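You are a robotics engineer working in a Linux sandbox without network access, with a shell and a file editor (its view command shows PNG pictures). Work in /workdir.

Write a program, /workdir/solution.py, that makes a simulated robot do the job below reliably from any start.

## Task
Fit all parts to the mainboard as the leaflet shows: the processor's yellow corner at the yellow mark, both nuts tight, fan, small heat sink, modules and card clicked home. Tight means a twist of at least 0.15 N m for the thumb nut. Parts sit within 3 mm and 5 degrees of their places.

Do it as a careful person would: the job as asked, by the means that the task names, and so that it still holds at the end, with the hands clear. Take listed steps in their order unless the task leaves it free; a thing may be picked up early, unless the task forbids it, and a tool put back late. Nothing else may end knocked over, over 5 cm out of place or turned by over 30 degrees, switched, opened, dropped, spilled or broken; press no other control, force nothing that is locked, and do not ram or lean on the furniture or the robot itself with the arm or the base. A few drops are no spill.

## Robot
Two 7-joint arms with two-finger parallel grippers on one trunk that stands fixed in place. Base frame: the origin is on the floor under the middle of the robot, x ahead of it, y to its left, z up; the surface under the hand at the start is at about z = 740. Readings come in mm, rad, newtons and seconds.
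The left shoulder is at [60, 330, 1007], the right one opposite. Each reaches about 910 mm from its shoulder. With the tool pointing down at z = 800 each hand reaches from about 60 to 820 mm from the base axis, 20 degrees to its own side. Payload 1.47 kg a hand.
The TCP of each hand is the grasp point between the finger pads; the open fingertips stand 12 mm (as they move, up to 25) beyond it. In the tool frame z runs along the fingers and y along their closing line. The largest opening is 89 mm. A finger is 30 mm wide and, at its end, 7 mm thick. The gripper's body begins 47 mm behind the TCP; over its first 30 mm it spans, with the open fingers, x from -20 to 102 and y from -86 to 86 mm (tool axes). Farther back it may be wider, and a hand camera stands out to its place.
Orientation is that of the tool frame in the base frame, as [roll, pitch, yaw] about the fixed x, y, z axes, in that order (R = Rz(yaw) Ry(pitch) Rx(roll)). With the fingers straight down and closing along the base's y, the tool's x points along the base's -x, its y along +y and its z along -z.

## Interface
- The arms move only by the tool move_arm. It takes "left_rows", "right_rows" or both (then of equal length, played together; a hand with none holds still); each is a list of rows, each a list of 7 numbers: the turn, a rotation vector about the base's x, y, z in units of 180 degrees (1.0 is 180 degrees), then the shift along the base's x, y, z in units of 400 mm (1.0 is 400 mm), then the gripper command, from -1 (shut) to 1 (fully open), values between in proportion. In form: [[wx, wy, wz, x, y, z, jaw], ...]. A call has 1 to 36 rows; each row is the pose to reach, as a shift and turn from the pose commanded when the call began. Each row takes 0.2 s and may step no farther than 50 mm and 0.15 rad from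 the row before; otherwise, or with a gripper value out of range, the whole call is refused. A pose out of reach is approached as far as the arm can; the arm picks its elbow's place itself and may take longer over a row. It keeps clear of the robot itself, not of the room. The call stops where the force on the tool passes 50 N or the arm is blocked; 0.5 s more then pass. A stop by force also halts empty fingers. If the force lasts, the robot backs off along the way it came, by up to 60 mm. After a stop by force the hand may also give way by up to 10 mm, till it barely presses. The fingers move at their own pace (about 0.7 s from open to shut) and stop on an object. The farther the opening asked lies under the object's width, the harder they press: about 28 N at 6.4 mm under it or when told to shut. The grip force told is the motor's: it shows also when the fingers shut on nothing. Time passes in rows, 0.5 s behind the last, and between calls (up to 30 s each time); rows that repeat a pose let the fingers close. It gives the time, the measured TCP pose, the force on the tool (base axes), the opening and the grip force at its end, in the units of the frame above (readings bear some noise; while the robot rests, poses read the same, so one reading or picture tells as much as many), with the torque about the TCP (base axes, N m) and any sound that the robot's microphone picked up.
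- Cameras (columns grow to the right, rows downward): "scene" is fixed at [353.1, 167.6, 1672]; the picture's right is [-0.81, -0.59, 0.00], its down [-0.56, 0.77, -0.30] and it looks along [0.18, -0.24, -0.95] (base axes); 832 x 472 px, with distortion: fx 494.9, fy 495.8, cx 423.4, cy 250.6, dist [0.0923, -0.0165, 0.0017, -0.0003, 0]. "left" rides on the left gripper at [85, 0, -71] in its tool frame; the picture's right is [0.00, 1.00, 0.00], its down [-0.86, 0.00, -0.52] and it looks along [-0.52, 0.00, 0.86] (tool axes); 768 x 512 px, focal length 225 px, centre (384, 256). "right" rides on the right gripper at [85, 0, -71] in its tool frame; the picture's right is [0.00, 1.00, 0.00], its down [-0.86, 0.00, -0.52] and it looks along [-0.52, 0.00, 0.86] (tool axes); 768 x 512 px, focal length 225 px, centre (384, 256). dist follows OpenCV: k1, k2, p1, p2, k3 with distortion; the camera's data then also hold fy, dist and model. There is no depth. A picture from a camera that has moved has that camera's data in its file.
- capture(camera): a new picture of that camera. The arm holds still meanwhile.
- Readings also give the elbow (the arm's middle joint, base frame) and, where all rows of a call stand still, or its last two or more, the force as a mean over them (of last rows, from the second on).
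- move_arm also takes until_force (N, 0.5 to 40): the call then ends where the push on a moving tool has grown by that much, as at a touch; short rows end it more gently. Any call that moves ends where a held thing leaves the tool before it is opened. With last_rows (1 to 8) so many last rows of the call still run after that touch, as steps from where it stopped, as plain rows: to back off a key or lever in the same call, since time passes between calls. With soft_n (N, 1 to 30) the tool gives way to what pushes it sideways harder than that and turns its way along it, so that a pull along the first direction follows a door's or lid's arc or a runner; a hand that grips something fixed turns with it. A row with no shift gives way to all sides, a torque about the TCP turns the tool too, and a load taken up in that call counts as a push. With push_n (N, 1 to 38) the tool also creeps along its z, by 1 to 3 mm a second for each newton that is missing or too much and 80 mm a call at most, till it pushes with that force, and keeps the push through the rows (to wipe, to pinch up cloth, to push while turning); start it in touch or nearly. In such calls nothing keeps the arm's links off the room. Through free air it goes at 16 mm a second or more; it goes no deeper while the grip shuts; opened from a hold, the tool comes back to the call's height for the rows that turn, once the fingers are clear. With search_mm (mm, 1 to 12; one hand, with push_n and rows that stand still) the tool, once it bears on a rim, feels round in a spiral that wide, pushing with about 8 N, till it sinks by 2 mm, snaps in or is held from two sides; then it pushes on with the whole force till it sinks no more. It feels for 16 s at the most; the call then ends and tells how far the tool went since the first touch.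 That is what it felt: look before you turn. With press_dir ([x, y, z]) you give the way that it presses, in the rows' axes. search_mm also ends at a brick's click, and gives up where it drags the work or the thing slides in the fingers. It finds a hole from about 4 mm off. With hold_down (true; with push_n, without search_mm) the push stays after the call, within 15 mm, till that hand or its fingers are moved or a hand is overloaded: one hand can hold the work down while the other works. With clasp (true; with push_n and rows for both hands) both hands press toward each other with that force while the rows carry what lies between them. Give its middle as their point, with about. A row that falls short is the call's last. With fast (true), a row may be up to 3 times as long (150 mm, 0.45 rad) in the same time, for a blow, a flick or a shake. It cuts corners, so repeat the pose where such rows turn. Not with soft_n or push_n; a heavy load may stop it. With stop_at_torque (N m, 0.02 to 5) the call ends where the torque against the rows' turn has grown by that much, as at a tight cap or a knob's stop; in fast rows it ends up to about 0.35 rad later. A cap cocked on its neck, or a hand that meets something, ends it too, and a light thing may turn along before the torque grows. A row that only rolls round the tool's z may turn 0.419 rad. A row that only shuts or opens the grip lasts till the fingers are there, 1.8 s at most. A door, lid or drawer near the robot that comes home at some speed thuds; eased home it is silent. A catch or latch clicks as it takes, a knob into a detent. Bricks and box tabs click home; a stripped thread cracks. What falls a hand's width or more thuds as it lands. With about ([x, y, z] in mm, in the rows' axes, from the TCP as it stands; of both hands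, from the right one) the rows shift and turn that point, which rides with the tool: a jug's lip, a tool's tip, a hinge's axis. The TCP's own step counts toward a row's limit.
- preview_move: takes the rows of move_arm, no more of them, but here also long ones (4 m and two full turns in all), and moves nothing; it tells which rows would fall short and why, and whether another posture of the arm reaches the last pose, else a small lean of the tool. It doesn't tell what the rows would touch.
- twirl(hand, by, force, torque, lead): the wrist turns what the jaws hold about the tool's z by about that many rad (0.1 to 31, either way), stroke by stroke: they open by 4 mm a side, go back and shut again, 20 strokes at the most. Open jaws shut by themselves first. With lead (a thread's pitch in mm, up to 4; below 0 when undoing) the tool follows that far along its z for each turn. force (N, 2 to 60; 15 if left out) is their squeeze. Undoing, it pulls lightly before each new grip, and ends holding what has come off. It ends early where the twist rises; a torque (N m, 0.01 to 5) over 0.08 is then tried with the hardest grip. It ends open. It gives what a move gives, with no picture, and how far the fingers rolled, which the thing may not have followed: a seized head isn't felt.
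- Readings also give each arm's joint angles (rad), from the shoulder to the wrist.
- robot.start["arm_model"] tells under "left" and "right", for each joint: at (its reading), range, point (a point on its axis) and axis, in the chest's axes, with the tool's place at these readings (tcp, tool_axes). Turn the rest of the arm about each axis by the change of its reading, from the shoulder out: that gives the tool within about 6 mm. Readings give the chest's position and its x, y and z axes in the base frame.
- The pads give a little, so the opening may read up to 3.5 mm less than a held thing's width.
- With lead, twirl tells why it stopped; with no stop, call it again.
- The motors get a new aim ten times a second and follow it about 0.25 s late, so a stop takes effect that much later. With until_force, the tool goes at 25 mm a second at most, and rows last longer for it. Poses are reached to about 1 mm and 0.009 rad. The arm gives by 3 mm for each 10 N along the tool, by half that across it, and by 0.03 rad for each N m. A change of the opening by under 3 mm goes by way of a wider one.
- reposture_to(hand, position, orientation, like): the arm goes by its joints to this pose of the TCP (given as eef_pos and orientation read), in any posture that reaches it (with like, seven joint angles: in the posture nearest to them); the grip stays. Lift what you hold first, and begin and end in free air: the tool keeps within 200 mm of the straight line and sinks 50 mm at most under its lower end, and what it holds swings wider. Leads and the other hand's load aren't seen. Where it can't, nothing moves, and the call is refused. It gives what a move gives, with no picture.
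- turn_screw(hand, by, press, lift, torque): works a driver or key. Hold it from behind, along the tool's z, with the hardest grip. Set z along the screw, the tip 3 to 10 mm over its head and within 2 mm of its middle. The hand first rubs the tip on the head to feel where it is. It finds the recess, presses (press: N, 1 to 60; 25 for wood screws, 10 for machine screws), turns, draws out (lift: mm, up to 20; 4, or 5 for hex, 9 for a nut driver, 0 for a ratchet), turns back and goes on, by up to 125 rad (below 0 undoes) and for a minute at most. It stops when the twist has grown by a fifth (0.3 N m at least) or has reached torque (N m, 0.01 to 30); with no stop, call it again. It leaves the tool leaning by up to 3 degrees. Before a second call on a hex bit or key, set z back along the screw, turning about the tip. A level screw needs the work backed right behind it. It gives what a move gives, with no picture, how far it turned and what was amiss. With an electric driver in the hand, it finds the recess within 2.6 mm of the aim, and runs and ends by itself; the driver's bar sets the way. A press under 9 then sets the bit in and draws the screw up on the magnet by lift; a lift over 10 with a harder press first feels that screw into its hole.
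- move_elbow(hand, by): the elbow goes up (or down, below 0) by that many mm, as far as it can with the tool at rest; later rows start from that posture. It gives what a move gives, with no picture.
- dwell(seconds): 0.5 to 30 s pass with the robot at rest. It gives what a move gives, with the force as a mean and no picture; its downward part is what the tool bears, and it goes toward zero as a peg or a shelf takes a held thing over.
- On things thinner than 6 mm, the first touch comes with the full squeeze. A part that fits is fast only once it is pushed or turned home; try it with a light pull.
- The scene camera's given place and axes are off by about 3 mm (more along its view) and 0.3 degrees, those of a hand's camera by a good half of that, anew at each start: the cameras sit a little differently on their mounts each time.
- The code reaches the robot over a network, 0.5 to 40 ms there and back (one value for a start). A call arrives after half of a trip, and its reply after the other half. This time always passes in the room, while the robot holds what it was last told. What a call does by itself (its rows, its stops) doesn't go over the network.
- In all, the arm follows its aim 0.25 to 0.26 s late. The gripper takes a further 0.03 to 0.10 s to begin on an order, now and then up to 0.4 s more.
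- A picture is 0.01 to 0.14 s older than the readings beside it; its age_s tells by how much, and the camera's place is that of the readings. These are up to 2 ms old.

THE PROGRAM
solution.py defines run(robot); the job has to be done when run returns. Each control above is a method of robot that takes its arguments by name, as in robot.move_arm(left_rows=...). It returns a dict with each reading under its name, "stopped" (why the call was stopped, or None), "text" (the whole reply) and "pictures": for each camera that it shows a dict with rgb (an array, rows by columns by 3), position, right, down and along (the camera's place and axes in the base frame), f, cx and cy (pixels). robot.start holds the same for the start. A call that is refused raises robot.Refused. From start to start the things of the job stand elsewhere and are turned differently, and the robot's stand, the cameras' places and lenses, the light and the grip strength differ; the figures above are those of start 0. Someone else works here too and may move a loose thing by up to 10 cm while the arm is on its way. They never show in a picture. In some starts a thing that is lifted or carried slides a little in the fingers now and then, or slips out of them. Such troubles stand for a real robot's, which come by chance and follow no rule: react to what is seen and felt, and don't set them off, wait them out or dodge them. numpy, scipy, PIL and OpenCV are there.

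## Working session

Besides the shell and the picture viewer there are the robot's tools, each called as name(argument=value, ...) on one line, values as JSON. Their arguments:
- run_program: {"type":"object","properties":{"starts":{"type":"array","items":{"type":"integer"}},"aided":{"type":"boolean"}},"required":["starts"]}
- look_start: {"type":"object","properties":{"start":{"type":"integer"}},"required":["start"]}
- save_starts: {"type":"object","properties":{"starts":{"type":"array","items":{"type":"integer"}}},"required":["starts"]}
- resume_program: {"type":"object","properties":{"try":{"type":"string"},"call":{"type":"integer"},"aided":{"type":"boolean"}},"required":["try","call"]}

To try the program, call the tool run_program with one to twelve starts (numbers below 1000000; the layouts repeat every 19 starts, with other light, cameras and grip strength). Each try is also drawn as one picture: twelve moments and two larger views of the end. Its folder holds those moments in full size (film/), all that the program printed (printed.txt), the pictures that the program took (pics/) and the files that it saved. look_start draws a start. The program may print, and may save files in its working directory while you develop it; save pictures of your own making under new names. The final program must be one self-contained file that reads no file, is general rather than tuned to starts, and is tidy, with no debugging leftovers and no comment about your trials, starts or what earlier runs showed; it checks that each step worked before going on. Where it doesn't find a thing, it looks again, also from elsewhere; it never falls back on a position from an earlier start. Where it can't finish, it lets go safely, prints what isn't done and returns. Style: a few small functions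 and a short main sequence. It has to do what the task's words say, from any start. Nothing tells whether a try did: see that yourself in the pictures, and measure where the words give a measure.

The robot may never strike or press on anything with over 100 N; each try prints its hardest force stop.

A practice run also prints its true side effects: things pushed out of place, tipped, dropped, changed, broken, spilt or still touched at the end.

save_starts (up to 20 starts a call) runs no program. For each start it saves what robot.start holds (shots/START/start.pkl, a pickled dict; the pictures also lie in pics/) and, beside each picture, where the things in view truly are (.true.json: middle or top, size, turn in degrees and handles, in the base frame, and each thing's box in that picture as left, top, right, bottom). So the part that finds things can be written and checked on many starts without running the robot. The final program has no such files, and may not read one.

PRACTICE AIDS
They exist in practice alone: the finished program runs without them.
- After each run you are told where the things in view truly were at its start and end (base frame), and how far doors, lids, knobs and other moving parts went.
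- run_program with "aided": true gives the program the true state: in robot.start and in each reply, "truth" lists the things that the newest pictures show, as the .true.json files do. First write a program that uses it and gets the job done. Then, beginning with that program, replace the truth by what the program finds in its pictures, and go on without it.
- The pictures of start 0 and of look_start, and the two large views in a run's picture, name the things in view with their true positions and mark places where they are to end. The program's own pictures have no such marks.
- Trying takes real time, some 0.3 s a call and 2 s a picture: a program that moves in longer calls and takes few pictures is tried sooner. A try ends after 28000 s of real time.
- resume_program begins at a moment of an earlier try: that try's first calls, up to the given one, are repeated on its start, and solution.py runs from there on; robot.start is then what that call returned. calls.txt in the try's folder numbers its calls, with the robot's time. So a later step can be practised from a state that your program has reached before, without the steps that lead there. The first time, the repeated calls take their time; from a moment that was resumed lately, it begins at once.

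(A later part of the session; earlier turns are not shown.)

```bash
cd /workdir; cat src/a_head.py src/b_shape.py src/c_kit.py src/d_fit.py
```

```text
"""Assembles the mainboard kit in the order of its leaflet.

Every thing is described by a few convex solids.  The hand cameras find a thing
by matching its top view, then by fitting its edges.  Each part is picked up,
measured in the fingers, pressed home by force and checked before the next.
Lengths are in mm, angles in degrees unless said otherwise.
"""
import collections
import dataclasses
import functools
import itertools
import math

import cv2
import numpy as np
from scipy.spatial import ConvexHull
from scipy.spatial.transform import Rotation

TABLE_Z = 740.0


class Trouble(Exception):
    """A step did not work."""


class Lost(Trouble):
    """A part is not where it was thought to be."""


# ---------------------------------------------------------------- poses

def pose(x=0.0, y=0.0, z=0.0, yaw=0.0, pitch=0.0, roll=0.0):
    frame = np.eye(4)
    frame[:3, :3] = Rotation.from_euler("xyz", [roll, pitch, yaw], degrees=True).as_matrix()
    frame[:3, 3] = x, y, z
    return frame


def nudge(step):
    """The pose of a small shift (3 values) and rotation vector (3 values)."""
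    frame = np.eye(4)
    frame[:3, :3] = cv2.Rodrigues(np.radians(step[3:6]))[0]
    frame[:3, 3] = step[:3]
    return frame


def gap(a, b):
    """Shift and rotation vector from pose a to pose b, in a's axes."""
    between = inv(a) @ b
    return np.r_[between[:3, 3], Rotation.from_matrix(between[:3, :3]).as_rotvec(degrees=True)]


def moved(frame, points):
    return np.asarray(points, float) @ frame[:3, :3].T + frame[:3, 3]


def raised(frame, height):
    return pose(z=height) @ frame


def yaw_of(frame):
    return math.degrees(math.atan2(-frame[0, 1], frame[1, 1]))


def unit(vectors):
    return vectors / np.maximum(np.linalg.norm(vectors, axis=-1, keepdims=True), 1e-9)


inv, norm = np.linalg.inv, np.linalg.norm


# ---------------------------------------------------------------- shapes

GREY, WHITE, STEEL = (165, 165, 160), (220, 212, 190), (205, 203, 197)
ALLOY, FINS = (140, 138, 133), (145, 143, 138)
DARK, BLACK, PITCH = (64, 64, 63), (48, 47, 47), (30, 32, 31)
GREEN, MOSS, YELLOW, BROWN = (52, 100, 58), (58, 88, 60), (232, 188, 50), (100, 62, 40)
BRASS, GOLD = (120, 90, 36), (185, 142, 52)
RED, ORANGE = (175, 48, 42), (228, 122, 60)
BLUE, SKY, NAVY = (42, 70, 132), (52, 88, 160), (42, 58, 108)


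def prism(outline, low, high, colour, top=None):
    """A convex outline (anticlockwise) drawn out along z."""
    outline = np.array(outline, float)
    n = len(outline)
    corners = np.vstack([np.c_[outline, np.full(n, low)], np.c_[outline, np.full(n, high)]])
    sides = unit(np.roll(outline, -1, 0) - outline)
    normals = np.vstack([np.c_[sides[:, 1], -sides[:, 0], np.zeros(n)], [0, 0, -1], [0, 0, 1]])
    ring = [(i, (i + 1) % n) for i in range(n)]
    edges = ring + [(i + n, j + n) for i, j in ring] + [(i, i + n) for i in range(n)]
    return corners, normals, np.array(edges), [colour] * (n + 1) + [top or colour]


def box(x, y, half_x, half_y, low, high, colour, bevel=0.0):
    signs = [(1, -1), (1, 1), (-1, 1), (-1, -1)]
    outline = [(x + a * half_x, y + b * half_y) for a, b in signs]
    if bevel:
        outline = [(x + a * (half_x - bevel * cut), y + b * (half_y - bevel * (1 - cut)))
                   for a, b in signs for cut in ((1, 0) if a * b < 0 else (0, 1))]
    return prism(outline, low, high, colour)


def disc(x, y, radius, low, high, colour, sides=12, top=None):
    angles = np.arange(sides) * 2 * np.pi / sides
    radius *= 3 / (1 + 2 * math.cos(math.pi / sides))
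    return prism(np.c_[x + radius * np.cos(angles), y + radius * np.sin(angles)], low, high, colour, top)


class Shape:
    """Coloured convex solids in a thing's own frame, whose origin is under its middle."""

    def __init__(self, solids, shiny=False):
        corners, normals, edges, colours = zip(*solids)
        self.shiny = shiny      # whether it mirrors what is round it
        self.corners = np.vstack(corners)
        self.normals = np.vstack(normals)
        self.offsets = np.hstack([(c @ n.T).max(0) for c, n in zip(corners, normals)])
        firsts = np.cumsum([0] + [len(c) for c in corners])
        self.edges = np.vstack([e + first for e, first in zip(edges, firsts)])
        counts = [len(n) for n in normals]
        self.first_face = np.cumsum([0] + counts[:-1])
        self.owner = np.repeat(np.arange(len(counts)), counts)
        self.colours = np.vstack(colours).astype(float)
        self.low, self.high = self.corners.min(0), self.corners.max(0)
        self.middle = (self.low + self.high) / 2
        self.dots = np.vstack([np.linspace(a, b, int(norm(b - a) / 7) + 2)[:-1]
                               for a, b in self.corners[self.edges]] + [self.corners])

    def distance(self, points, enough):
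        """How far the nearest of the points is from the solids, up to `enough`; below 0 if inside."""
        points = points[((points > self.low - enough) & (points < self.high + enough)).all(1)]
        if not len(points):
            return enough
        return min(enough, np.maximum.reduceat(points @ self.normals.T - self.offsets, self.first_face, 1).min())

    def cast(self, frame, origin, rays):
        """Range and number of the face that each ray meets first."""
        origin, rays = moved(inv(frame), origin), rays @ frame[:3, :3]
        ranges, faces = np.full(len(rays), np.inf), np.zeros(len(rays), int)
        walls = (np.array([self.low, self.high])[:, None] - origin) / (rays + 1e-12)
        near = np.flatnonzero(walls.min(0).max(1) <= walls.max(0).min(1))
        for some in np.array_split(near, len(near) // 2000 + 1):
            slope = (rays[some] @ self.normals.T + 1e-9).astype(np.float32)
            reach = (self.offsets - self.normals @ origin).astype(np.float32) / slope
            enter = np.where(slope < 0, reach, -np.inf)
            first = np.maximum.reduceat(enter, self.first_face, 1)
            last = np.minimum.reduceat(np.where(slope > 0, reach, np.inf), self.first_face, 1)
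            first[(first > last) | (first < 0)] = np.inf
            ranges[some] = first.min(1)
            faces[some] = np.where(self.owner == first.argmin(1)[:, None], enter, -np.inf).argmax(1)
        return ranges, faces


def clearance(shape, frame, scene):
    """The least distance, up to 5, from a placed shape to a scene; below 0 if they overlap."""
    least = 5.0
    for other, other_frame in scene:
        between = inv(other_frame) @ frame
        least = shape.distance(moved(inv(between), other.dots), other.distance(moved(between, shape.dots), least))
        if least < 0:
            break
    return least


def render(scene, origin, rays):
    """Range and colour along rays through a scene, a list of (shape, pose)."""
    ranges, colours = np.full(len(rays), np.inf), np.tile(np.array(GREY, float), (len(rays), 1))
    for shape, frame in scene:
        new_ranges, faces = shape.cast(frame, origin, rays)
        nearer = new_ranges < ranges
        shaded = shape.colours * (0.55 + 0.45 * np.clip(shape.normals @ frame[2, :3], 0, 1))[:, None]
        ranges[nearer], colours[nearer] = new_ranges[nearer], shaded[faces[nearer]]
    return ranges, colours


# ---------------------------------------------------------------- the kit

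def triangle(x, y, leg, height):
    return prism([(x, y), (x + leg, y), (x, y + leg)], height - 0.5, height, YELLOW)


def both(values=(1,)):
    return [sign * value for value in values for sign in (-1, 1)]


def guides(x, y, half, leg, wall, high, colour):
    """Four angled guides at the corners of a square on the board."""
    return [box(x + a * (half - along / 2), y + b * (half - across / 2), along / 2, across / 2, 15.5, high, colour)
            for a in both() for b in both() for along, across in ((leg, wall), (wall, leg))]


BOARD = Shape(
    [box(0, 0, 89.4, 89.4, 0, 7.6, STEEL, 2), box(0, 0, 85, 85, 9.1, 15.5, GREEN, 1),
     box(0, 18, 26, 26, 15.5, 20, WHITE), triangle(-37.1, -19.1, 14.3, 15.7),
     box(-66, -15, 11, 11, 15.5, 17, DARK), box(62, -20, 9, 6.2, 15.5, 17, DARK),
     box(0, 72, 36.1, 4.25, 15.5, 26, BROWN), box(-68, 58, 12.8, 4.4, 15.5, 27, PITCH),
     box(68, 58, 15, 6.5, 15.5, 26, WHITE)]
    + [box(0, y, 70, 3.9, 15.5, 23.6, PITCH) for y in (-43, -67)]
    + [box(x, y, 1.5, 3.9, 23.6, 32, PITCH) for x in both([68.5]) for y in (-43, -67)]
    + [box(x, y, 1.8, 2.2, 15.5, 36, WHITE) for x in both([72]) for y in (-43, -67)]
    + guides(0, 18, 23.5, 13, 2.8, 27.2, WHITE) + guides(-66, -15, 15.5, 7.6, 2, 21.8, PITCH)
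    + [disc(x, y, 3.1, 15.5, 26.5, PITCH, 6, STEEL)
       for x, y in [(x, 53) for x in range(-30, 31, 10)] + [(-75.5, 26), (-75.5, 36), (76, 6), (76, 16), (76, 26)]]
    + [disc(x, y, 2.8, 15.5, 16.5, STEEL, 8) for x in both([79]) for y in both([79])]
    + [disc(x, 18, 4, 15.5, 28.5, BRASS, 6) for x in both([50])]
    + [disc(x, 18, 2.5, 28.5, 45, STEEL, 6) for x in both([50])])
PARTS_HOLDER = Shape(
    [box(0, 0, 50, 78, 0, 8, BLACK, 3), box(-24, -44, 13, 13, 8, 18, BLACK),
     box(-26, 8, 13.5, 4.9, 8, 17, BLACK), box(0, 54, 15.5, 6.5, 8, 17, BLACK)]
    + [disc(30, y, 1.9, 8, 18, BLACK, 4) for y in (-6, -52)])
CARD_HOLDER = Shape(
    [box(0, 0, 50, 78, 0, 8, BLACK, 3), box(35, 0, 4, 36, 8, 17, BLACK)]
    + [box(x, 0, 3.9, 70, 8, 15, BLACK) for x in (-35, 0)])
PROCESSOR = Shape(
    [box(0, 0, 20, 20, 2, 4, MOSS), box(0, 0, 18, 18, 0, 2, GOLD), triangle(-19.6, -19.6, 13.2, 4.2),
     prism([(15.8, -15.8), (15.8, 15.8), (-15.8, 15.8), (-15.8, -7.9), (-7.9, -15.8)], 4, 6.85, STEEL)])
LARGE_SINK = Shape(
    [box(0, 0, 26, 26, 0, 7, ALLOY), box(0, 0, 25, 25.8, 7, 7.1, DARK), box(0, 0, 58.2, 7.2, 4.6, 5.9, BLACK, 1)]
    + [box(x, 0, 0.5, 26, 7, 25.6, FINS) for x in np.linspace(-25.5, 25.5, 13)])
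NUT = Shape([disc(0, 0, 10.8, 22.7, 32.5, DARK), disc(0, 0, 4.6, 3, 22.7, GOLD, 8), disc(0, 0, 6.2, 0, 3, GOLD, 8)])
FAN = Shape([box(0, 0, 25, 25, 0, 15, BLACK, 2), disc(0, 0, 10.9, 14, 15.1, YELLOW)])
SMALL_SINK = Shape([box(0, 0, 13, 13, 0, 3, SKY), box(0, 0, 13, 13, 3, 18, BLUE)])
FLASH = Shape([box(0, 0, 13.6, 3.5, 12, 38, ORANGE), box(0, 0, 12, 3, 0, 12, BLACK),
               box(0, 0, 11.4, 3.6, 18, 32, WHITE)])
CELL = Shape([disc(0, 0, 10, -1.5, 1.5, STEEL, 16)], shiny=True)
CARD = Shape([box(0, 0, 45.8, 0.8, 12.5, 58.5, NAVY), box(0, 0, 33, 0.8, 0, 12.5, GOLD),
              box(0, -3.1, 13, 2.3, 21, 44.3, BRASS)])
MEMORY = Shape([box(0, 0, 61.6, 3, 9.7, 32.2, RED), box(0, 0, 66.5, 0.8, 6, 30.5, GREEN), box(0, 0, 66.5, 0.8, 0, 6, GOLD),
                box(-31, -2.8, 24, 0.3, 13, 30, WHITE)])


@dataclasses.dataclass(eq=False)
class Thing:
    """Something of the job.  Its place is kept relative to its base: a holder, a hand or the board."""
    name: str
    shape: Shape
    base: object = None
    place: np.ndarray = None
    period: int = 360       # it looks and fits the same after this turn
    ribs: float = 0         # pitch of a pattern along x that can mislead a fit

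    @property
    def frame(self):
        return self.place if self.base is None else self.base.frame @ self.place

    @property
    def known(self):
        return self.place is not None and getattr(self.base, "known", True)

    def alike(self, frame):
        """The poses that cannot be told from this one."""
        return [frame @ pose(yaw=turn) for turn in range(0, 360, self.period)]

    def put(self, frame, base=None):
        self.base, self.place = base, frame if base is None else inv(base.frame) @ frame


@dataclasses.dataclass(eq=False)
class Part(Thing):
    seat: np.ndarray = None   # its pose on the board
    pinches: tuple = ()       # closing axes, middle and half sizes of the blocks that the fingers can grip
    fastening: str = "click"
    push: float = 4           # the force that brings it home, N
    entry: float = 12         # height over the seat where it may first touch the board
    release: float = 0        # height over the seat where the hand has to let go of it
    slotted: bool = False     # whether it stands in a long slot
    fallen: bool = False      # whether it may lie any way up
    home: tuple = None

    def __post_init__(self):
        self.home = self.base, self.place


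def kit():
    """The board, the holders, and the parts in the order of the leaflet."""
    board, rack, stand = Thing("mainboard", BOARD), Thing("parts holder", PARTS_HOLDER), Thing("card holder", CARD_HOLDER)
    parts = [Part("processor", PROCESSOR, rack, pose(-24, -44, 18), seat=pose(0, 18, 20), fastening="press", push=10,
                  release=8.4, pinches=(("xy", (0, 0, 3), (20, 20, 1)), ("z", (0, 0, 3.4), (14, 14, 3.4)))),
             Part("large heat sink", LARGE_SINK, period=180, ribs=4.25, seat=pose(0, 18, 26.8), fastening="rest", entry=16,
                  pinches=(("y", (0, 0, 13), (26, 26, 12.6)), ("x", (0, 0, 16.6), (26, 26, 9))))]
    parts += [Part(f"{which} thumb nut", NUT, rack, pose(30, y, 8), period=30, seat=pose(x, 18, 32.7), fastening="screw",
                   entry=14, release=4.9, pinches=(("y", (0, 0, 27.6), (1, 10.8, 4.9)), ("y", (0, 0, 13), (1, 4.6, 9)),
                                                   ("y", (0, 0, 1.5), (1, 6.2, 1.5)), ("z", (0, 0, 16.25), (4, 4, 16.25))))
              for which, y, x in (("first", -6, 50), ("second", -52, -50))]
    parts += [Part("fan", FAN, period=90, seat=pose(0, 18, 51.5), push=10, entry=8,
                   pinches=(("y", (0, 0, 7.5), (23, 25, 7.5)), ("z", (0, 0, 7.5), (24, 24, 7.5)))),
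              Part("small heat sink", SMALL_SINK, period=90, seat=pose(-66, -15, 16.8), push=10, entry=6,
                   pinches=(("y", (0, 0, 9), (13, 13, 9)), ("z", (0, 0, 9), (13, 13, 9)))),
              Part("flash module", FLASH, rack, pose(0, 54, 8), period=180, seat=pose(68, 58, 17), push=15,
                   pinches=(("y", (0, 0, 25), (13.6, 3.5, 13)), ("x", (0, 0, 25), (13.6, 3.5, 13)),
                            ("z", (0, 0, 19), (12, 3, 19)))),
              Part("clock cell", CELL, rack, pose(-26, 8, 18, roll=90), period=45, seat=pose(-68, 58, 26.6, roll=90),
                   fastening="rest", release=0.6, pinches=(("z", (0, 0, 0), (7, 7, 1.5)), ("y", (0, 0, 0), (1, 10, 1.5)))),
              Part("video card", CARD, stand, pose(35, 0, 8, 90, 0, 2), seat=pose(0, 72, 16.8), push=21, slotted=True,
                   pinches=(("y", (0, -2.3, 32.6), (13, 3.1, 11.6)), ("y", (0, 0, 35.5), (45, 0.8, 23)),
                            ("z", (0, 0, 29.25), (33, 0.8, 29.25))))]
    parts += [Part(f"{which} memory module", MEMORY, stand, pose(x, 0, 8, 90, 0, 2), seat=pose(0, y, 17), push=21, entry=16, slotted=True,
                   pinches=(("y", (0, 0, 21), (61, 3.2, 11.2)), ("z", (0, 0, 16.1), (61, 0.8, 16.1))))
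              for which, x, y in (("first", 0, -43), ("second", -35, -67))]
    return board, [rack, stand], parts
# ---------------------------------------------------------------- seeing

OPPONENT = np.array([[1 / 3, 1 / 3, 1 / 3], [1, -1, 0], [0.5, 0.5, -1]])
CLAW = (255, 0, 255)

Edges = collections.namedtuple("Edges", "points across change weights either_way")


def fingertip(width):
    """How far the fingertips stand beyond the TCP at an opening."""
    return 55 * math.sqrt(1 - ((width - 18) / 110) ** 2) - 30


@functools.cache
def hand_shape(width):
    """Fingers, links, body and camera in the tool frame."""
    tip, half = fingertip(width), width / 2
    solids = [box(7, 0, 30, 50, -77, -45, CLAW), box(0, 0, 50, 55, -220, -77, CLAW),
              box(84, 0, 22, 30, -110, -47, CLAW)]
    finger = [(0, 0), (7, 0), (13, -30), (0, -37)]
    link = [(13, -30), (42, -58), (42, -90), (10, -90), (3, -37)]
    for side, outline in itertools.product((1, -1), (finger, link)):
        outline = [(side * (half + y), tip + z) for y, z in outline][::-side]
        corners, normals, edges, colour = prism(outline, -15.5, 15.5, CLAW)
        solids.append((corners[:, [2, 0, 1]], normals[:, [2, 0, 1]], edges, colour))
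    return Shape(solids)


class View:
    """One picture of a hand camera, with the camera's pose and the hand that hides part of it."""

    def __init__(self, picture, arm):
        self.image = (picture["rgb"] * arm.gain).astype(np.float32)
        self.hand, self.camera = arm.frame, arm.frame @ arm.mount
        self.focal, self.centre = picture["f"], np.array([picture["cx"], picture["cy"]]) - 0.5
        self.hidden = [(hand_shape(round(arm.width)), arm.frame)]

    def clear(self):
        """For each block of 4 x 4 pixels, whether the hand leaves it free."""
        pixels = grid_over(np.array([(2, 2), self.image.shape[1::-1]]), 4)
        ranges = render(self.hidden, self.camera[:3, 3], self.rays(pixels.reshape(-1, 2)))[0]
        return np.isinf(ranges).reshape(pixels.shape[:2])

    def project(self, points, camera=None):
        local = moved(inv(self.camera if camera is None else camera), points)
        return self.focal * local[..., :2] / np.maximum(local[..., 2:], 1.0) + self.centre

    def rays(self, pixels):
        flat = (pixels - self.centre) / self.focal
        return unit(np.c_[flat, np.ones(len(flat))]) @ self.camera[:3, :3].T

    def inside(self, pixels):
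        return ((pixels > 6) & (pixels < np.array(self.image.shape[1::-1]) - 7)).all(-1)

    def sample(self, pixels):
        return cv2.remap(self.image, pixels.astype(np.float32), None, cv2.INTER_LINEAR)

    def colours(self, points):
        """The colours at a table of points in the room, and which of the points are in sight."""
        pixels = self.project(points)
        seen = self.inside(pixels)
        seen[seen] = self.clear[tuple(pixels[seen].T.astype(int) // 4)]
        return self.sample(pixels), seen


def rarity(kinds):
    """Weights that let a few samples of one kind count beside many of another."""
    _, group, counts = np.unique(np.round(kinds), axis=0, return_inverse=True, return_counts=True)
    return (counts[group] + 4.0) ** -0.5


def visible_edges(shape, frame, view, others):
    """Points on the shape's edges where the view should show a clear change of colour."""
    ends = shape.corners[shape.edges]
    seen = view.project(moved(frame, ends))
    lengths = np.minimum(norm(seen[:, 1] - seen[:, 0], axis=1), 600)
    counts = np.round(lengths / np.clip(3.0, lengths.sum() / 3000, lengths.sum() / 150 + 0.1)).astype(int)
    edge = np.repeat(np.arange(len(ends)), counts)
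    share = (np.arange(len(edge)) - np.repeat(np.cumsum(counts) - counts, counts) + 0.5) / counts[edge]
    points = ends[edge, 0] + share[:, None] * (ends[edge, 1] - ends[edge, 0])
    placed = moved(frame, points)
    pixels = view.project(placed)
    across = unit(seen[edge, 1] - seen[edge, 0]) @ [[0, 1], [-1, 0]]
    scene, eye = [(shape, frame)] + others + view.hidden, view.camera[:3, 3]
    keep = view.inside(pixels)
    keep[keep] = render(scene, eye, view.rays(pixels[keep]))[0] > norm(placed[keep] - eye, axis=1) - 0.4
    points, pixels, across, edge = points[keep], pixels[keep], across[keep], edge[keep]
    a, b, c, d = (render(scene, eye, view.rays(pixels + s * across))[1] for s in (-1.6, -0.2, 0.2, 1.6))
    change, wide = (c - b) @ OPPONENT.T, (d - a) @ OPPONENT.T
    keep = (norm(change, axis=1) > 22) & (norm(wide - change, axis=1) < 0.5 * norm(change, axis=1))
    keep &= (a[:, 1] > 0) & (d[:, 1] > 0)
    kinds = np.c_[change / 30, abs(unit(ends[edge, 1] - ends[edge, 0]))][keep]
    return Edges(points[keep], across[keep], change[keep], rarity(kinds), shape.shiny)


def edge_evidence(view, pixels, edges, reach):
    """How strongly each expected change shows, at each half pixel across its edge."""
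    _, across, change, _, either_way = edges
    steps = np.arange(-reach - 1, reach + 1.1, 0.5)
    line = pixels[:, None] + steps[:, None] * across[:, None]
    along = across[:, None] @ [[0, 1], [-1, 0]]
    profile = sum(view.sample(line + s * along) for s in (-1, 0, 1)) @ OPPONENT.T / 3
    slope = profile[:, 4:] - profile[:, :-4] + profile[:, 3:-1] - profile[:, 1:-3]
    evidence = (slope * unit(change)[:, None]).sum(2)
    evidence = np.maximum(evidence, -0.6 * either_way * evidence)
    evidence *= (evidence / (norm(slope, axis=2) + 1e-6)) ** 2
    return evidence / np.maximum(8, 0.18 * norm(change, axis=1))[:, None]


def edge_peaks(evidence, reach):
    """For each half pixel, the offset and strength (up to 1) of the edge that is nearest to it."""
    before, top, after = evidence[:, :-2], evidence[:, 1:-1], evidence[:, 2:]
    steps = np.arange(-reach + 0.5, reach, 0.5)
    offsets = steps + 0.25 * (after - before) / np.maximum(2 * top - before - after, 1e-6)
    strength = np.minimum(top / 4, 1) * ((top >= before) & (top > after) & (top > 1))
    nearest = (strength[:, None] / (1 + np.square(steps - steps[:, None]) / 2)).argmax(2)
    return np.take_along_axis(offsets, nearest, 1), np.take_along_axis(strength, nearest, 1)


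def settle(predict, edges, views, slack, reach):
    """The small step that lays predict(step) on the pictures' edges, and the share that it meets."""
    slack, start = np.array(slack, float), predict(np.zeros(len(slack)))
    offsets, strength = edge_peaks(np.vstack([edge_evidence(view, p, e, reach)
                                              for view, p, e in zip(views, start, edges)]), reach)
    start, across = np.vstack(start), np.vstack([e.across for e in edges])
    weights, rows = np.hstack([e.weights for e in edges]), np.arange(len(start))
    slopes = np.array([((np.vstack(predict(d)) - start) * across).sum(1) / 0.05
                       for d in 0.05 * np.eye(len(slack))]).T

    def misses(steps):
        shifts = steps @ slopes.T
        cells = np.clip(np.round(2 * (shifts + reach) - 1).astype(int), 0, offsets.shape[1] - 1)
        return offsets[rows, cells] - shifts, strength[rows, cells]

    steps, dice = np.zeros((1, len(slack))), np.random.default_rng(0)
    spread = np.minimum(slack, reach / np.maximum(abs(slopes).max(0), 1e-6))
    scans = np.vstack([share * np.diag(spread) for share in np.linspace(-1, 1, 41)])
    for blur in (2.0, 1.4, 1.0) if reach > 3 else ():
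        scatter = spread * dice.normal(0, 0.4, (600, len(slack)))
        steps = np.vstack([steps, steps[0] + scans, dice.choice(steps, len(scatter)) + scatter])
        miss, strong = misses(steps)
        merit = strong / (1 + np.square(miss / blur)) @ weights / weights.sum()
        steps, spread = steps[np.argsort(0.02 * np.square(steps / slack).sum(1) - merit)[:25]], spread / 2.5
    step = steps[0]
    for scale in np.geomspace(1.5, 0.4, 8):
        miss, strong = misses(step)
        weight = weights / weights.mean() * (strong > 0) / (1 + np.square(miss / scale)) ** 2
        stiffness = slopes.T @ (slopes * weight[:, None]) + np.diag(2 / np.square(slack))
        step = np.linalg.solve(stiffness, slopes.T @ (weight * (miss + slopes @ step)))
    return step, ((strong > 0) & (abs(miss) < 1)) @ weights / weights.sum()


ON_TABLE = (8, 8, 0.001, 0.001, 0.001, 8)


def fit(shape, frame, views, others=(), slack=ON_TABLE, reaches=(14, 10, 2.5)):
    """The shape's pose refined on the views, and the share of its edges that they confirm."""
    score = 0.0
    for reach in reaches:
        edges = [visible_edges(shape, frame, view, list(others)) for view in views]
        used = [(view, e) for view, e in zip(views, edges) if len(e.points) >= 8]
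        if not used:
            return frame, 0.0
        step, score = settle(lambda s: [v.project(moved(frame @ nudge(s), e.points)) for v, e in used],
                             [e for _, e in used], [v for v, _ in used], slack, reach)
        frame = frame @ nudge(step)
    return frame, score
```

```bash
cd /workdir; cat src/e_search.py src/e_tumble.py src/f_arm.py
```

```text
TABLE_AREA = np.array([[330.0, -440.0], [920.0, 440.0]])


def tones(colours):
    """Colours as brightness and hue, scaled so that 1 is a clear difference."""
    parts = colours @ OPPONENT.T.astype(np.float32)
    level, hue = parts[..., :1] + 30, parts[..., 1:]
    return np.concatenate([2 * np.log(level), 5 * hue / (level + norm(hue, axis=-1, keepdims=True))], -1)


def match(a, b):
    return np.exp(-0.7 * np.square(a - b).sum(-1))


def grid_over(area, step):
    return np.stack(np.meshgrid(*(np.arange(a, b, step) for a, b in area.T), indexing="ij"), -1)


def lifted(points, height):
    return np.concatenate([points, np.full((*points.shape[:-1], 1), height)], -1)


def depth_gauge(scene):
    """A function that tells how deep points lie under the table, or under what is on it."""
    grid, eye = grid_over(TABLE_AREA, 2), np.array([600, 0, 1e5])
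    rays = unit(lifted(grid, TABLE_Z).reshape(-1, 3) - eye)
    heights = np.maximum(eye[2] + render(scene, eye, rays)[0] * rays[:, 2], TABLE_Z)
    heights = cv2.erode(heights.reshape(grid.shape[:2]), np.ones((3, 3)))

    def depth(points):
        cells = np.clip(np.round((points[..., :2] - TABLE_AREA[0]) / 2).astype(int), 0, np.array(heights.shape) - 1)
        return heights[cells[..., 0], cells[..., 1]] - points[..., 2]
    return depth


def table_gain(view):
    """The factors that bring the bare table in a picture to its plain grey."""
    colours, seen = view.colours(lifted(grid_over(np.array([[420, -220], [780, 220]]), 6), TABLE_Z))
    colours = colours[seen & (np.ptp(colours, axis=-1) < 0.25 * colours.mean(-1))]
    bright = np.argsort(colours.sum(1))[len(colours) // 2:len(colours) * 9 // 10]
    return GREY / np.median(colours[bright], 0)


def candidates(group, views, area, period=360, count=4, step=3.0):
    """The poses on the table where a group of shapes, seen from above, best matches the views."""
    corners = np.vstack([moved(frame, shape.corners) for shape, frame in group])[:, :2]
    extent = np.array([corners.min(0) - 7, corners.max(0) + 7])
    spots = grid_over(extent, math.sqrt(np.ptp(extent, axis=0).prod() / 600)).reshape(-1, 2)
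    ranges, colours = render(group, np.array([0, 0, 1e4]), unit(lifted(spots, -1e4)))
    heights = np.round(np.maximum(1e4 - ranges, 0) / 4) * 4
    exposed = (heights - heights[:, None] < 8 + 0.8 * norm(spots - spots[:, None], axis=-1)).all(1)
    spots, heights, colours = spots[exposed], heights[exposed], colours[exposed]
    kinds, kind = np.unique(np.c_[heights, colours], axis=0, return_inverse=True)
    grid, pad = grid_over(area, step), int(norm(spots, axis=1).max() / step) + 2
    fields = []
    for height in np.unique(heights):
        pictured, seen = zip(*(view.colours(lifted(grid, TABLE_Z + height)) for view in views))
        pictured, seen = tones(np.array(pictured)), np.array(seen)
        for colour in kinds[kinds[:, 0] == height, 1:]:
            field = ((match(pictured, tones(colour)) * seen).sum(0) + 0.1) / (seen.sum(0) + 0.5)
            fields.append(np.pad(field.astype(np.float32), pad))
    yaws, weights = np.arange(0, period, min(10, 200 // pad)), rarity(colours)
    inner = (colours != GREY).any(1).astype(int)
    weights = (weights / np.bincount(inner, weights)[inner]).tolist()
    scores = np.zeros((len(yaws), 2, *grid.shape[:2]), np.float32)
    for score, yaw in zip(scores, yaws):
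        cells = np.round(spots @ pose(yaw=yaw)[:2, :2].T / step).astype(int) + pad
        for (i, j), k, half, weight in zip(cells, kind, inner, weights):
            score[half] += weight * fields[k][i:i + grid.shape[0], j:j + grid.shape[1]]
    scores = scores[:, 0] * scores[:, 1] ** 2
    found = []
    for _ in range(count):
        turn, i, j = np.unravel_index(scores.argmax(), scores.shape)
        found.append((pose(*grid[i, j], TABLE_Z, yaws[turn]), float(scores[turn, i, j])))
        alike = abs((yaws - yaws[turn] + period / 2) % period - period / 2) < 50
        scores[alike[:, None, None] & (norm(grid - grid[i, j], axis=-1) < 10 + pad)] = 0
    return found


def likeness(shape, frame, views, others=()):
    """How well the colours in the views agree with the shape, where it should be in sight."""
    total = worth = 0.0
    for view in views:
        corners = view.project(moved(frame, shape.corners))
        extent = np.clip([corners.min(0), corners.max(0) + 1], 0, view.image.shape[1::-1])
        pixels = grid_over(extent, max(1, math.sqrt(np.ptp(extent, axis=0).prod() / 1500))).reshape(-1, 2)
        eye, rays = view.camera[:3, 3], view.rays(pixels)
        ranges, colours = render([(shape, frame)], eye, rays)
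        front = view.inside(pixels) & (ranges < render(list(others) + view.hidden, eye, rays)[0])
        if front.sum() > 10:
            agree = match(tones(view.sample(pixels[None, front])[0]), tones(colours[front]))
            weights = rarity(colours[front])
            total, worth = total + agree @ weights, worth + weights.sum()
    return total / (worth + 1)


# ---------------------------------------------------------------- finding what has fallen

TURNS = Rotation.create_group("O").as_matrix()


@functools.cache
def skin(shape):
    """Points spread over the outside of a shape, about its middle; and their faces."""
    dice, points, faces = np.random.default_rng(0), [], []
    for eye in 1e3 * unit(dice.normal(size=(200, 3))):
        rays = unit(shape.middle + dice.uniform(-0.5, 0.5, (400, 3)) * np.ptp(shape.corners) - eye)
        ranges, face = shape.cast(np.eye(4), eye, rays)
        hit = np.isfinite(ranges)
        points, faces = points + [eye + rays[hit] * ranges[hit, None]], faces + [face[hit]]
    order = dice.permutation(sum(map(len, faces)))
    return (np.vstack(points) - shape.middle)[order].astype(np.float32), np.hstack(faces)[order]


def usualness(image, plain):
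    """How well a scene, rendered at half size and then lit like the picture, explains each pixel."""
    small, lit = cv2.pyrDown(image), plain.copy()
    for colour in (GREY, GREEN, BLACK, WHITE):
        here = (plain == colour).all(-1)
        trust = np.zeros(here.shape, np.float32)
        for _ in range(4):
            trust[here] = match(tones(small[here]), tones(lit[here])) ** 2 + 1e-3
            lit[here] = cv2.blur(trust[..., None] * small, (21, 21))[here] / cv2.blur(trust, (21, 21))[here, None]
    seen, lit = tones(image), tones(lit).repeat(2, 0).repeat(2, 1)
    errors = np.min([np.square(seen - np.roll(lit, shift, (0, 1))) @ np.ones(3, np.float32)
                     for shift in itertools.product((-2, 0, 2), repeat=2)], 0)
    return 0.8 * np.exp(-12 * errors) + 0.6 * np.exp(-0.7 * errors)


def likelihoods(image, palette):
    """How well each colour, in shade, light or glare, explains each pixel.  Fins are told by their grain too."""
    seen, blurred = tones(image), tones(cv2.blur(image, (5, 5)))
    grain = cv2.blur(abs(cv2.Laplacian(cv2.GaussianBlur(seen[..., 0], (0, 0), 0.8), -1)), (3, 3))
    grain = 1 - np.exp(-np.square(grain / 0.05))
    textures = {SKY: (seen, 1 - 0.7 * grain), **dict.fromkeys((BLUE, FINS), (blurred, 0.3 + 2 * cv2.blur(grain, (7, 7)) ** 2))}
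    fields = []
    for colour in palette.astype(np.float32):
        pixels, texture = textures.get(tuple(colour), (seen, 1))
        fields.append(texture * np.max([share * match(pixels, tones(light * colour + glare))
                                        for light, glare, share in ((0.85, 0, 1), (0.6, 0, 0.7), (0.85, 50, 0.7))], 0))
    return np.array(fields, np.float32)


class Witness:
    """For each pixel of a view: how much better each colour of a shape explains it than the known scene does."""

    def __init__(self, view, scene, shape):
        self.view, self.shape, size = view, shape, np.array(view.image.shape[:2]) // 2
        eye, rays = view.camera[:3, 3], view.rays(2 * np.indices(size)[::-1].reshape(2, -1).T + 0.5)
        ranges, plain = render(scene + view.hidden, eye, rays)
        self.spots = eye + rays * np.minimum(ranges, (TABLE_Z - eye[2]) / np.minimum(rays[:, 2], -0.01))[:, None]
        self.ranges, plain = ranges.reshape(size), plain.reshape(*size, 3).astype(np.float32)
        self.free = cv2.erode((plain[..., 1] > 0).astype(np.uint8), np.ones((5, 5)), borderValue=0)
        palette, self.kinds = np.unique(shape.colours, axis=0, return_inverse=True)
        likely, usual = likelihoods(view.image, palette) + 0.05, usualness(view.image, plain) + 0.05
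        self.fields = np.log(likely / usual)
        if shape.shiny:
            self.fields = np.maximum(self.fields, np.minimum(self.fields + 0.7, 0))
            self.fields -= 1.5 * cv2.blur(np.maximum(self.fields[0], 0), (81, 81))

    def odd_spots(self, area, dice):
        """Places in an area where the view shows the shape's colours but should not."""
        odds = cv2.blur(np.maximum(self.fields.max(0)[::2, ::2], 0) * self.free, (5, 5)).ravel().astype(float) ** 2
        odds = odds * ((self.spots[:, :2] > area[0]) & (self.spots[:, :2] < area[1])).all(1) + 1e-9
        return self.spots[dice.choice(len(odds), 5000, p=odds / odds.sum())]

    def dismiss(self, spot):
        """Stops speaking for a place where the shape turned out not to be."""
        pixels = np.indices(self.free.shape)[::-1].transpose(1, 2, 0) * 2
        radius = 25 * self.view.focal / norm(spot - self.view.camera[:3, 3])
        self.free[norm(pixels - self.view.project(spot), axis=-1) < radius] = 0

    def support(self, turns, middles, detail):
        """How strongly the view speaks for each of many poses of the shape.  Shiny sides only mirror the ground."""
        points, faces = (values[:detail] for values in skin(self.shape))
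        camera, normals = self.view.camera, self.shape.normals[faces].astype(np.float32)
        telling = np.clip(2 * turns[:, 2] @ normals.T - 0.3, 0, 1) if self.shape.shiny else 1
        turns = (camera[:3, :3].T @ turns).astype(np.float32)
        local = turns @ points.T + moved(inv(camera), middles)[..., None].astype(np.float32)
        ranges = norm(local, axis=1)
        facing = telling * np.maximum(-(turns @ normals.T * local).sum(1) / ranges, 0)
        column, row = (np.clip(self.view.focal * local[:, k] / np.maximum(local[:, 2], 1) + self.view.centre[k] + 0.5,
                               0, self.fields.shape[2 - k] - 1).astype(int) for k in (0, 1))
        coarse = row // 2, column // 2
        odds = np.where(ranges < self.ranges[coarse] + 3, self.fields[self.kinds[faces], row, column], -0.4)
        return np.where(self.free[coarse], odds * facing, -0.2 * facing).mean(1)


def tumbled(shape, witnesses, depth, area, wobble=1):
    """The likeliest poses of a shape that lies any way up in an area; flat if wobble is 0."""
    dice, corners, size = np.random.default_rng(len(witnesses)), shape.corners - shape.middle, shape.high - shape.low
    corners = np.vstack([corners[ConvexHull(corners).vertices], skin(shape)[0][:40]])

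    def merits(turns, middles, detail):
        middles[:, :2] = np.clip(middles[:, :2], *area)
        sunk = depth(corners @ turns.swapaxes(1, 2) + middles[:, None]).max(1)
        middles[:, 2] += sunk - np.clip(sunk, -0.5 - 2.5 * wobble, 0.5)
        return sum(witness.support(turns, middles, detail) for witness in witnesses) / len(witnesses)

    def scatter(count, spread):
        return Rotation.from_rotvec(dice.normal(size=(count, 3)) * spread).as_matrix()

    def survivors(turns, middles, scores, count):
        """The best poses that lie apart, and the very best turned over in the ways that fill the same room."""
        chosen = []
        while len(chosen) < count and scores.max() > -np.inf:
            chosen.append(scores.argmax())
            offsets = (turns - turns[chosen[-1]]) * size / 2, (middles - middles[chosen[-1]])[..., None]
            scores = np.where(norm(np.concatenate(offsets, 2), axis=(1, 2)) < 10, -np.inf, scores)
        flips = turns[chosen[0]] @ TURNS[(abs(abs(TURNS) @ size - size) < 10).all(1)]
        return np.vstack([turns[chosen], flips]), middles[chosen + chosen[:1] * len(flips)]

    middles = np.vstack([witness.odd_spots(area, dice) for witness in witnesses])
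    count = len(middles)
    turns = scatter(count, (0, 0, 9)) @ scatter(count, wobble * dice.choice([0.02, 0.4], (count, 1))) @ dice.choice(TURNS, count)
    middles -= (turns @ dice.choice(skin(shape)[0], count)[..., None])[..., 0] * (1, 1, 0)
    middles[:, 2] -= (turns[:, 2] @ corners.T).min(1)
    scores = merits(turns, middles, 100)
    for count, detail, spreads in ((80, 150, (6, 5, 4, 3, 3)), (30, 300, (4, 3, 2, 2, 1.5)), (12, 900, (2, 1.5, 1, 1, 0.7, 0.5))):
        turns, middles = survivors(turns, middles, scores, count)
        for spread in spreads:
            steps = spread * np.tile(np.linspace(0, 1, 40) ** 0.7, len(turns))[:, None]
            swings = np.maximum(wobble, abs(turns[:, 2])) * 2 / np.hypot(np.roll(size, 1), np.roll(size, 2))
            turns = turns.repeat(40, 0) @ scatter(len(steps), steps * swings.repeat(40, 0))
            middles = middles.repeat(40, 0) + steps * dice.normal(size=(len(steps), 3))
            scores = merits(turns, middles, detail)
            best = scores.reshape(-1, 40).argmax(1) + np.arange(0, len(steps), 40)
            turns, middles, scores = turns[best], middles[best], scores[best]
    turns, middles = survivors(turns, middles, merits(turns, middles, 4000), 3)
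    frames = np.tile(np.eye(4), (len(turns), 1, 1))
    frames[:, :3, :3], frames[:, :3, 3] = turns, middles - turns @ shape.middle
    return frames


def merit_of(frame, witnesses):
    return np.mean([w.support(frame[None, :3, :3], moved(frame, w.shape.middle[None]), 4000) for w in witnesses])


# ---------------------------------------------------------------- arms

DOWN = pose(yaw=180, roll=180)
LENS = pose(85, 0, -71) @ pose(pitch=-31.15) @ pose(yaw=90)
WRIST_LENGTH, WRIST_OFFSET, FULL_STRETCH = 247.0, 76.0, 644.0
TWIST_RANGE = (-140, 160)
TRAVEL_Z = TABLE_Z + 95
RESTING_JOINTS = [0, -0.45, 0, 2.45, 0, 1.1, 0]


def in_axes(frames, vectors):
    """The x, y and z parts of vectors in the axes of frames."""
    return np.einsum("...ji,...j->i...", frames[..., :3, :3], vectors)


def tilt_of(hands):
    return np.degrees(np.arccos(np.clip(-hands[..., 2, 2], -1, 1)))


class Arm:
    """One arm: its readings, its moves and its camera."""

    def __init__(self, robot, name):
        self.robot, self.name, self.side = robot, name, 1 if name == "left" else -1
        self.shoulder = np.add(robot.start["chest position"], robot.start["arm_model"][name]["point"][0])
        self.mount, self.gain = LENS, np.ones(3)
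        self.held, self.span, self.clicked = None, 0.0, False
        self.read(robot.start)
        self.aim, self.opening = self.frame, min(self.width, 89.0)

    def read(self, reply):
        self.frame = pose(*reply[self.name + "_eef_pos"], *np.degrees(reply[self.name + "_orientation"])[::-1])
        self.force = np.array(reply.get(self.name + "_mean force", reply[self.name + "_ft_force"]))
        self.torque = np.array(reply[self.name + "_torque"])
        self.width = reply[self.name + "_gripper_width"]
        self.joints = reply[self.name + "_joint angles"]
        self.stopped = reply["stopped"] or ""
        self.clicked |= "snap" in str(reply.get("heard"))

    def bearing(self, frame):
        x, y = frame[:2, 3] - self.shoulder[:2]
        return math.degrees(math.atan2(y, x))

    def twist(self, hands):
        """How far the wrist is turned from its middle, where the camera is on the far side."""
        forearm = unit((hands[..., :3, 3] - self.shoulder) * (1, 1, 0)) - (0, 0, 0.6)
        x, y, _ = in_axes(hands, forearm)
        return self.side * np.degrees(np.arctan2(y, x))

    def stretch(self, hands):
        """The distance from shoulder to wrist that a pose needs."""
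        x, y, z = in_axes(hands, self.shoulder - hands[..., :3, 3])
        return np.hypot(np.hypot(x, y) - WRIST_OFFSET, z + WRIST_LENGTH)

    def strain(self, hands):
        """How awkward poses are for the arm; infinite where it cannot take them."""
        stretch, twist = self.stretch(hands), self.twist(hands)
        possible = (stretch < FULL_STRETCH + 8) & (TWIST_RANGE[0] < twist) & (twist < TWIST_RANGE[1])
        return np.where(possible, np.maximum(stretch - FULL_STRETCH + 12, 0) / 2 + stretch / 200 + (twist / 130) ** 2, np.inf)

    def upright(self, x, y, z, twist):
        """A pose with the fingers straight down."""
        return pose(x, y, z, self.bearing(pose(x, y)) + self.side * twist - 180) @ DOWN

    def within_reach(self, frame, limit=FULL_STRETCH):
        """The pose, leaned toward the shoulder about its lowest point if it is too far away."""
        tip = self.held.place if self.held else pose(z=20)
        pivot = pose(*(frame @ tip)[:3, 3], self.bearing(frame))
        for lean in np.arange(0, 45, 0.25):
            leaned = pivot @ pose(pitch=-lean) @ inv(pivot) @ frame
            if self.stretch(leaned) <= limit:
                break
        return leaned

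    def route(self, start, goal, step):
        """Poses on the line between two poses, with the wrist turning the way that it can."""
        roll = self.side * (self.twist(start) - self.twist(goal))
        rest = gap(start, goal @ pose(yaw=-roll))[3:]
        shift = goal[:3, 3] - start[:3, 3]
        count = max(1, math.ceil(max(norm(shift) / step, (norm(rest[:2]) + abs(rest[2] + roll)) / 7)))
        frames = []
        for share in np.arange(1, count + 1) / count:
            frame = start @ nudge(np.r_[0, 0, 0, share * rest]) @ pose(yaw=share * roll)
            frame[:3, 3] = start[:3, 3] + share * shift
            frames.append(frame)
        return frames

    def follow(self, frames, **options):
        """Runs through the poses; returns whether the call ran to its end."""
        rows = []
        for frame in frames[:36]:
            turn = Rotation.from_matrix(frame[:3, :3] @ self.aim[:3, :3].T).as_rotvec() / np.pi
            rows.append([*turn.tolist(), *((frame - self.aim)[:3, 3] / 400).tolist(), self.opening / 44.5 - 1])
        self.read(self.robot.move_arm(**{self.name + "_rows": rows}, **options))
        stopped, self.aim = self.stopped, frames[len(rows) - 1]
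        if not stopped and norm((self.aim - self.frame)[:3, 3]) > 2 and norm(self.force) < 3:
            self.read(self.robot.dwell(seconds=0.5))
        error = gap(self.aim, self.frame)
        self.aim = self.frame if stopped or norm(error[:3]) > 3 else self.aim @ nudge(0.4 * error)
        trace(self, frames, options)
        self.check_hold(stopped)
        if stopped or len(frames) <= 36:
            return not stopped
        return norm(error) < 30 and self.follow(self.route(self.aim, frames[36], 40) + frames[37:], **options)

    def check_hold(self, stopped=""):
        if self.held and (self.width < self.span / 2 or "left the tool" in stopped):
            part = self.release()
            self.jaws(self.span + 10)
            raise Lost(f"the {part.name} slipped out of the fingers")

    def release(self, base=None):
        part, self.held = self.held, None
        part.put(part.frame, base)
        return part

    def shift(self, x, y, z, **options):
        return self.follow([pose(x, y, z) @ self.aim], **options)

    def go(self, *goals, step=40, **options):
        """Moves in straight lines through the poses and comes to rest at the last."""
        frames = [self.aim]
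        for goal in goals:
            frames += self.route(frames[-1], self.within_reach(goal), step)
        arrived = self.follow(frames[1:] + frames[-1:], **options)
        if not arrived and not options:
            raise Trouble(f"the {self.name} arm was stopped on its way")
        return arrived

    def cross(self, goal):
        """Goes up until the hand and what it holds pass over everything, across, and down to a pose."""
        corners = hand_shape(0).corners
        if self.held:
            corners = np.vstack([corners, moved(self.held.place, self.held.shape.corners)])
        safe = TRAVEL_Z - min((corners @ frame[2, :3]).min() for frame in self.route(self.aim, goal, 40) + [self.aim])
        over = [self.within_reach(raised(frame, max(0, safe - frame[2, 3])), FULL_STRETCH - 15) for frame in (self.aim, goal)]
        self.go(*over, goal)

    def travel(self, goal):
        """Goes to a pose, keeping the elbow on top so that the shoulder stays clear of its stops."""
        if norm((goal - self.aim)[:2, 3]) < 15 and norm(gap(self.aim, goal)[3:]) < 10:
            return self.go(goal)
        if abs(self.joints[2]) > 0.6:
            self.read(self.robot.move_elbow(hand=self.name, by=150))
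            note('elbow', np.array(self.joints), _T['t'], gap(self.aim, self.frame))
        self.cross(goal)
        if abs(self.joints[0]) > 2.6:
            note('RESULT untangle', np.array(self.joints))
            self.cross(self.resting())
            self.read(self.robot.reposture_to(hand=self.name, position=self.aim[:3, 3].tolist(), like=RESTING_JOINTS,
                                              orientation=Rotation.from_matrix(self.aim[:3, :3]).as_euler("xyz").tolist()))
            self.cross(goal)

    def roll(self, angle, **options):
        """Turns the hand about its fingers, clockwise from behind."""
        shares = np.linspace(0, 1, int(abs(angle) / 23.2) + 2)[1:]
        return self.follow([self.aim @ pose(yaw=share * angle) for share in shares], **options)

    def unload(self, force=0.0):
        """Backs off until the hand presses down with no more than about this force."""
        for _ in range(5):
            excess = self.force - (0, 0, min(force, self.force[2]))
            if norm(excess) > 2.5:
                self.shift(*(excess * (0.08, 0.08, 0.3)))

    def jaws(self, opening):
        self.opening = min(opening, 89.0)
        self.follow([self.aim])

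    def resting(self):
        return self.upright(400, 320 * self.side, TABLE_Z + 220, 0)

    def park(self):
        if norm((self.resting() - self.aim)[:3, 3]) > 10:
            self.travel(self.resting())

    def look(self):
        self.read(self.robot.dwell(seconds=0.5))
        self.check_hold()
        picture = self.robot.capture(camera=self.name)["pictures"][self.name]
        return View(picture, self)

    def look_at(self, x, y, height, twist):
        self.travel(self.within_reach(self.upright(x, y, TABLE_Z + height, twist), FULL_STRETCH - 25))
        return self.look()
```

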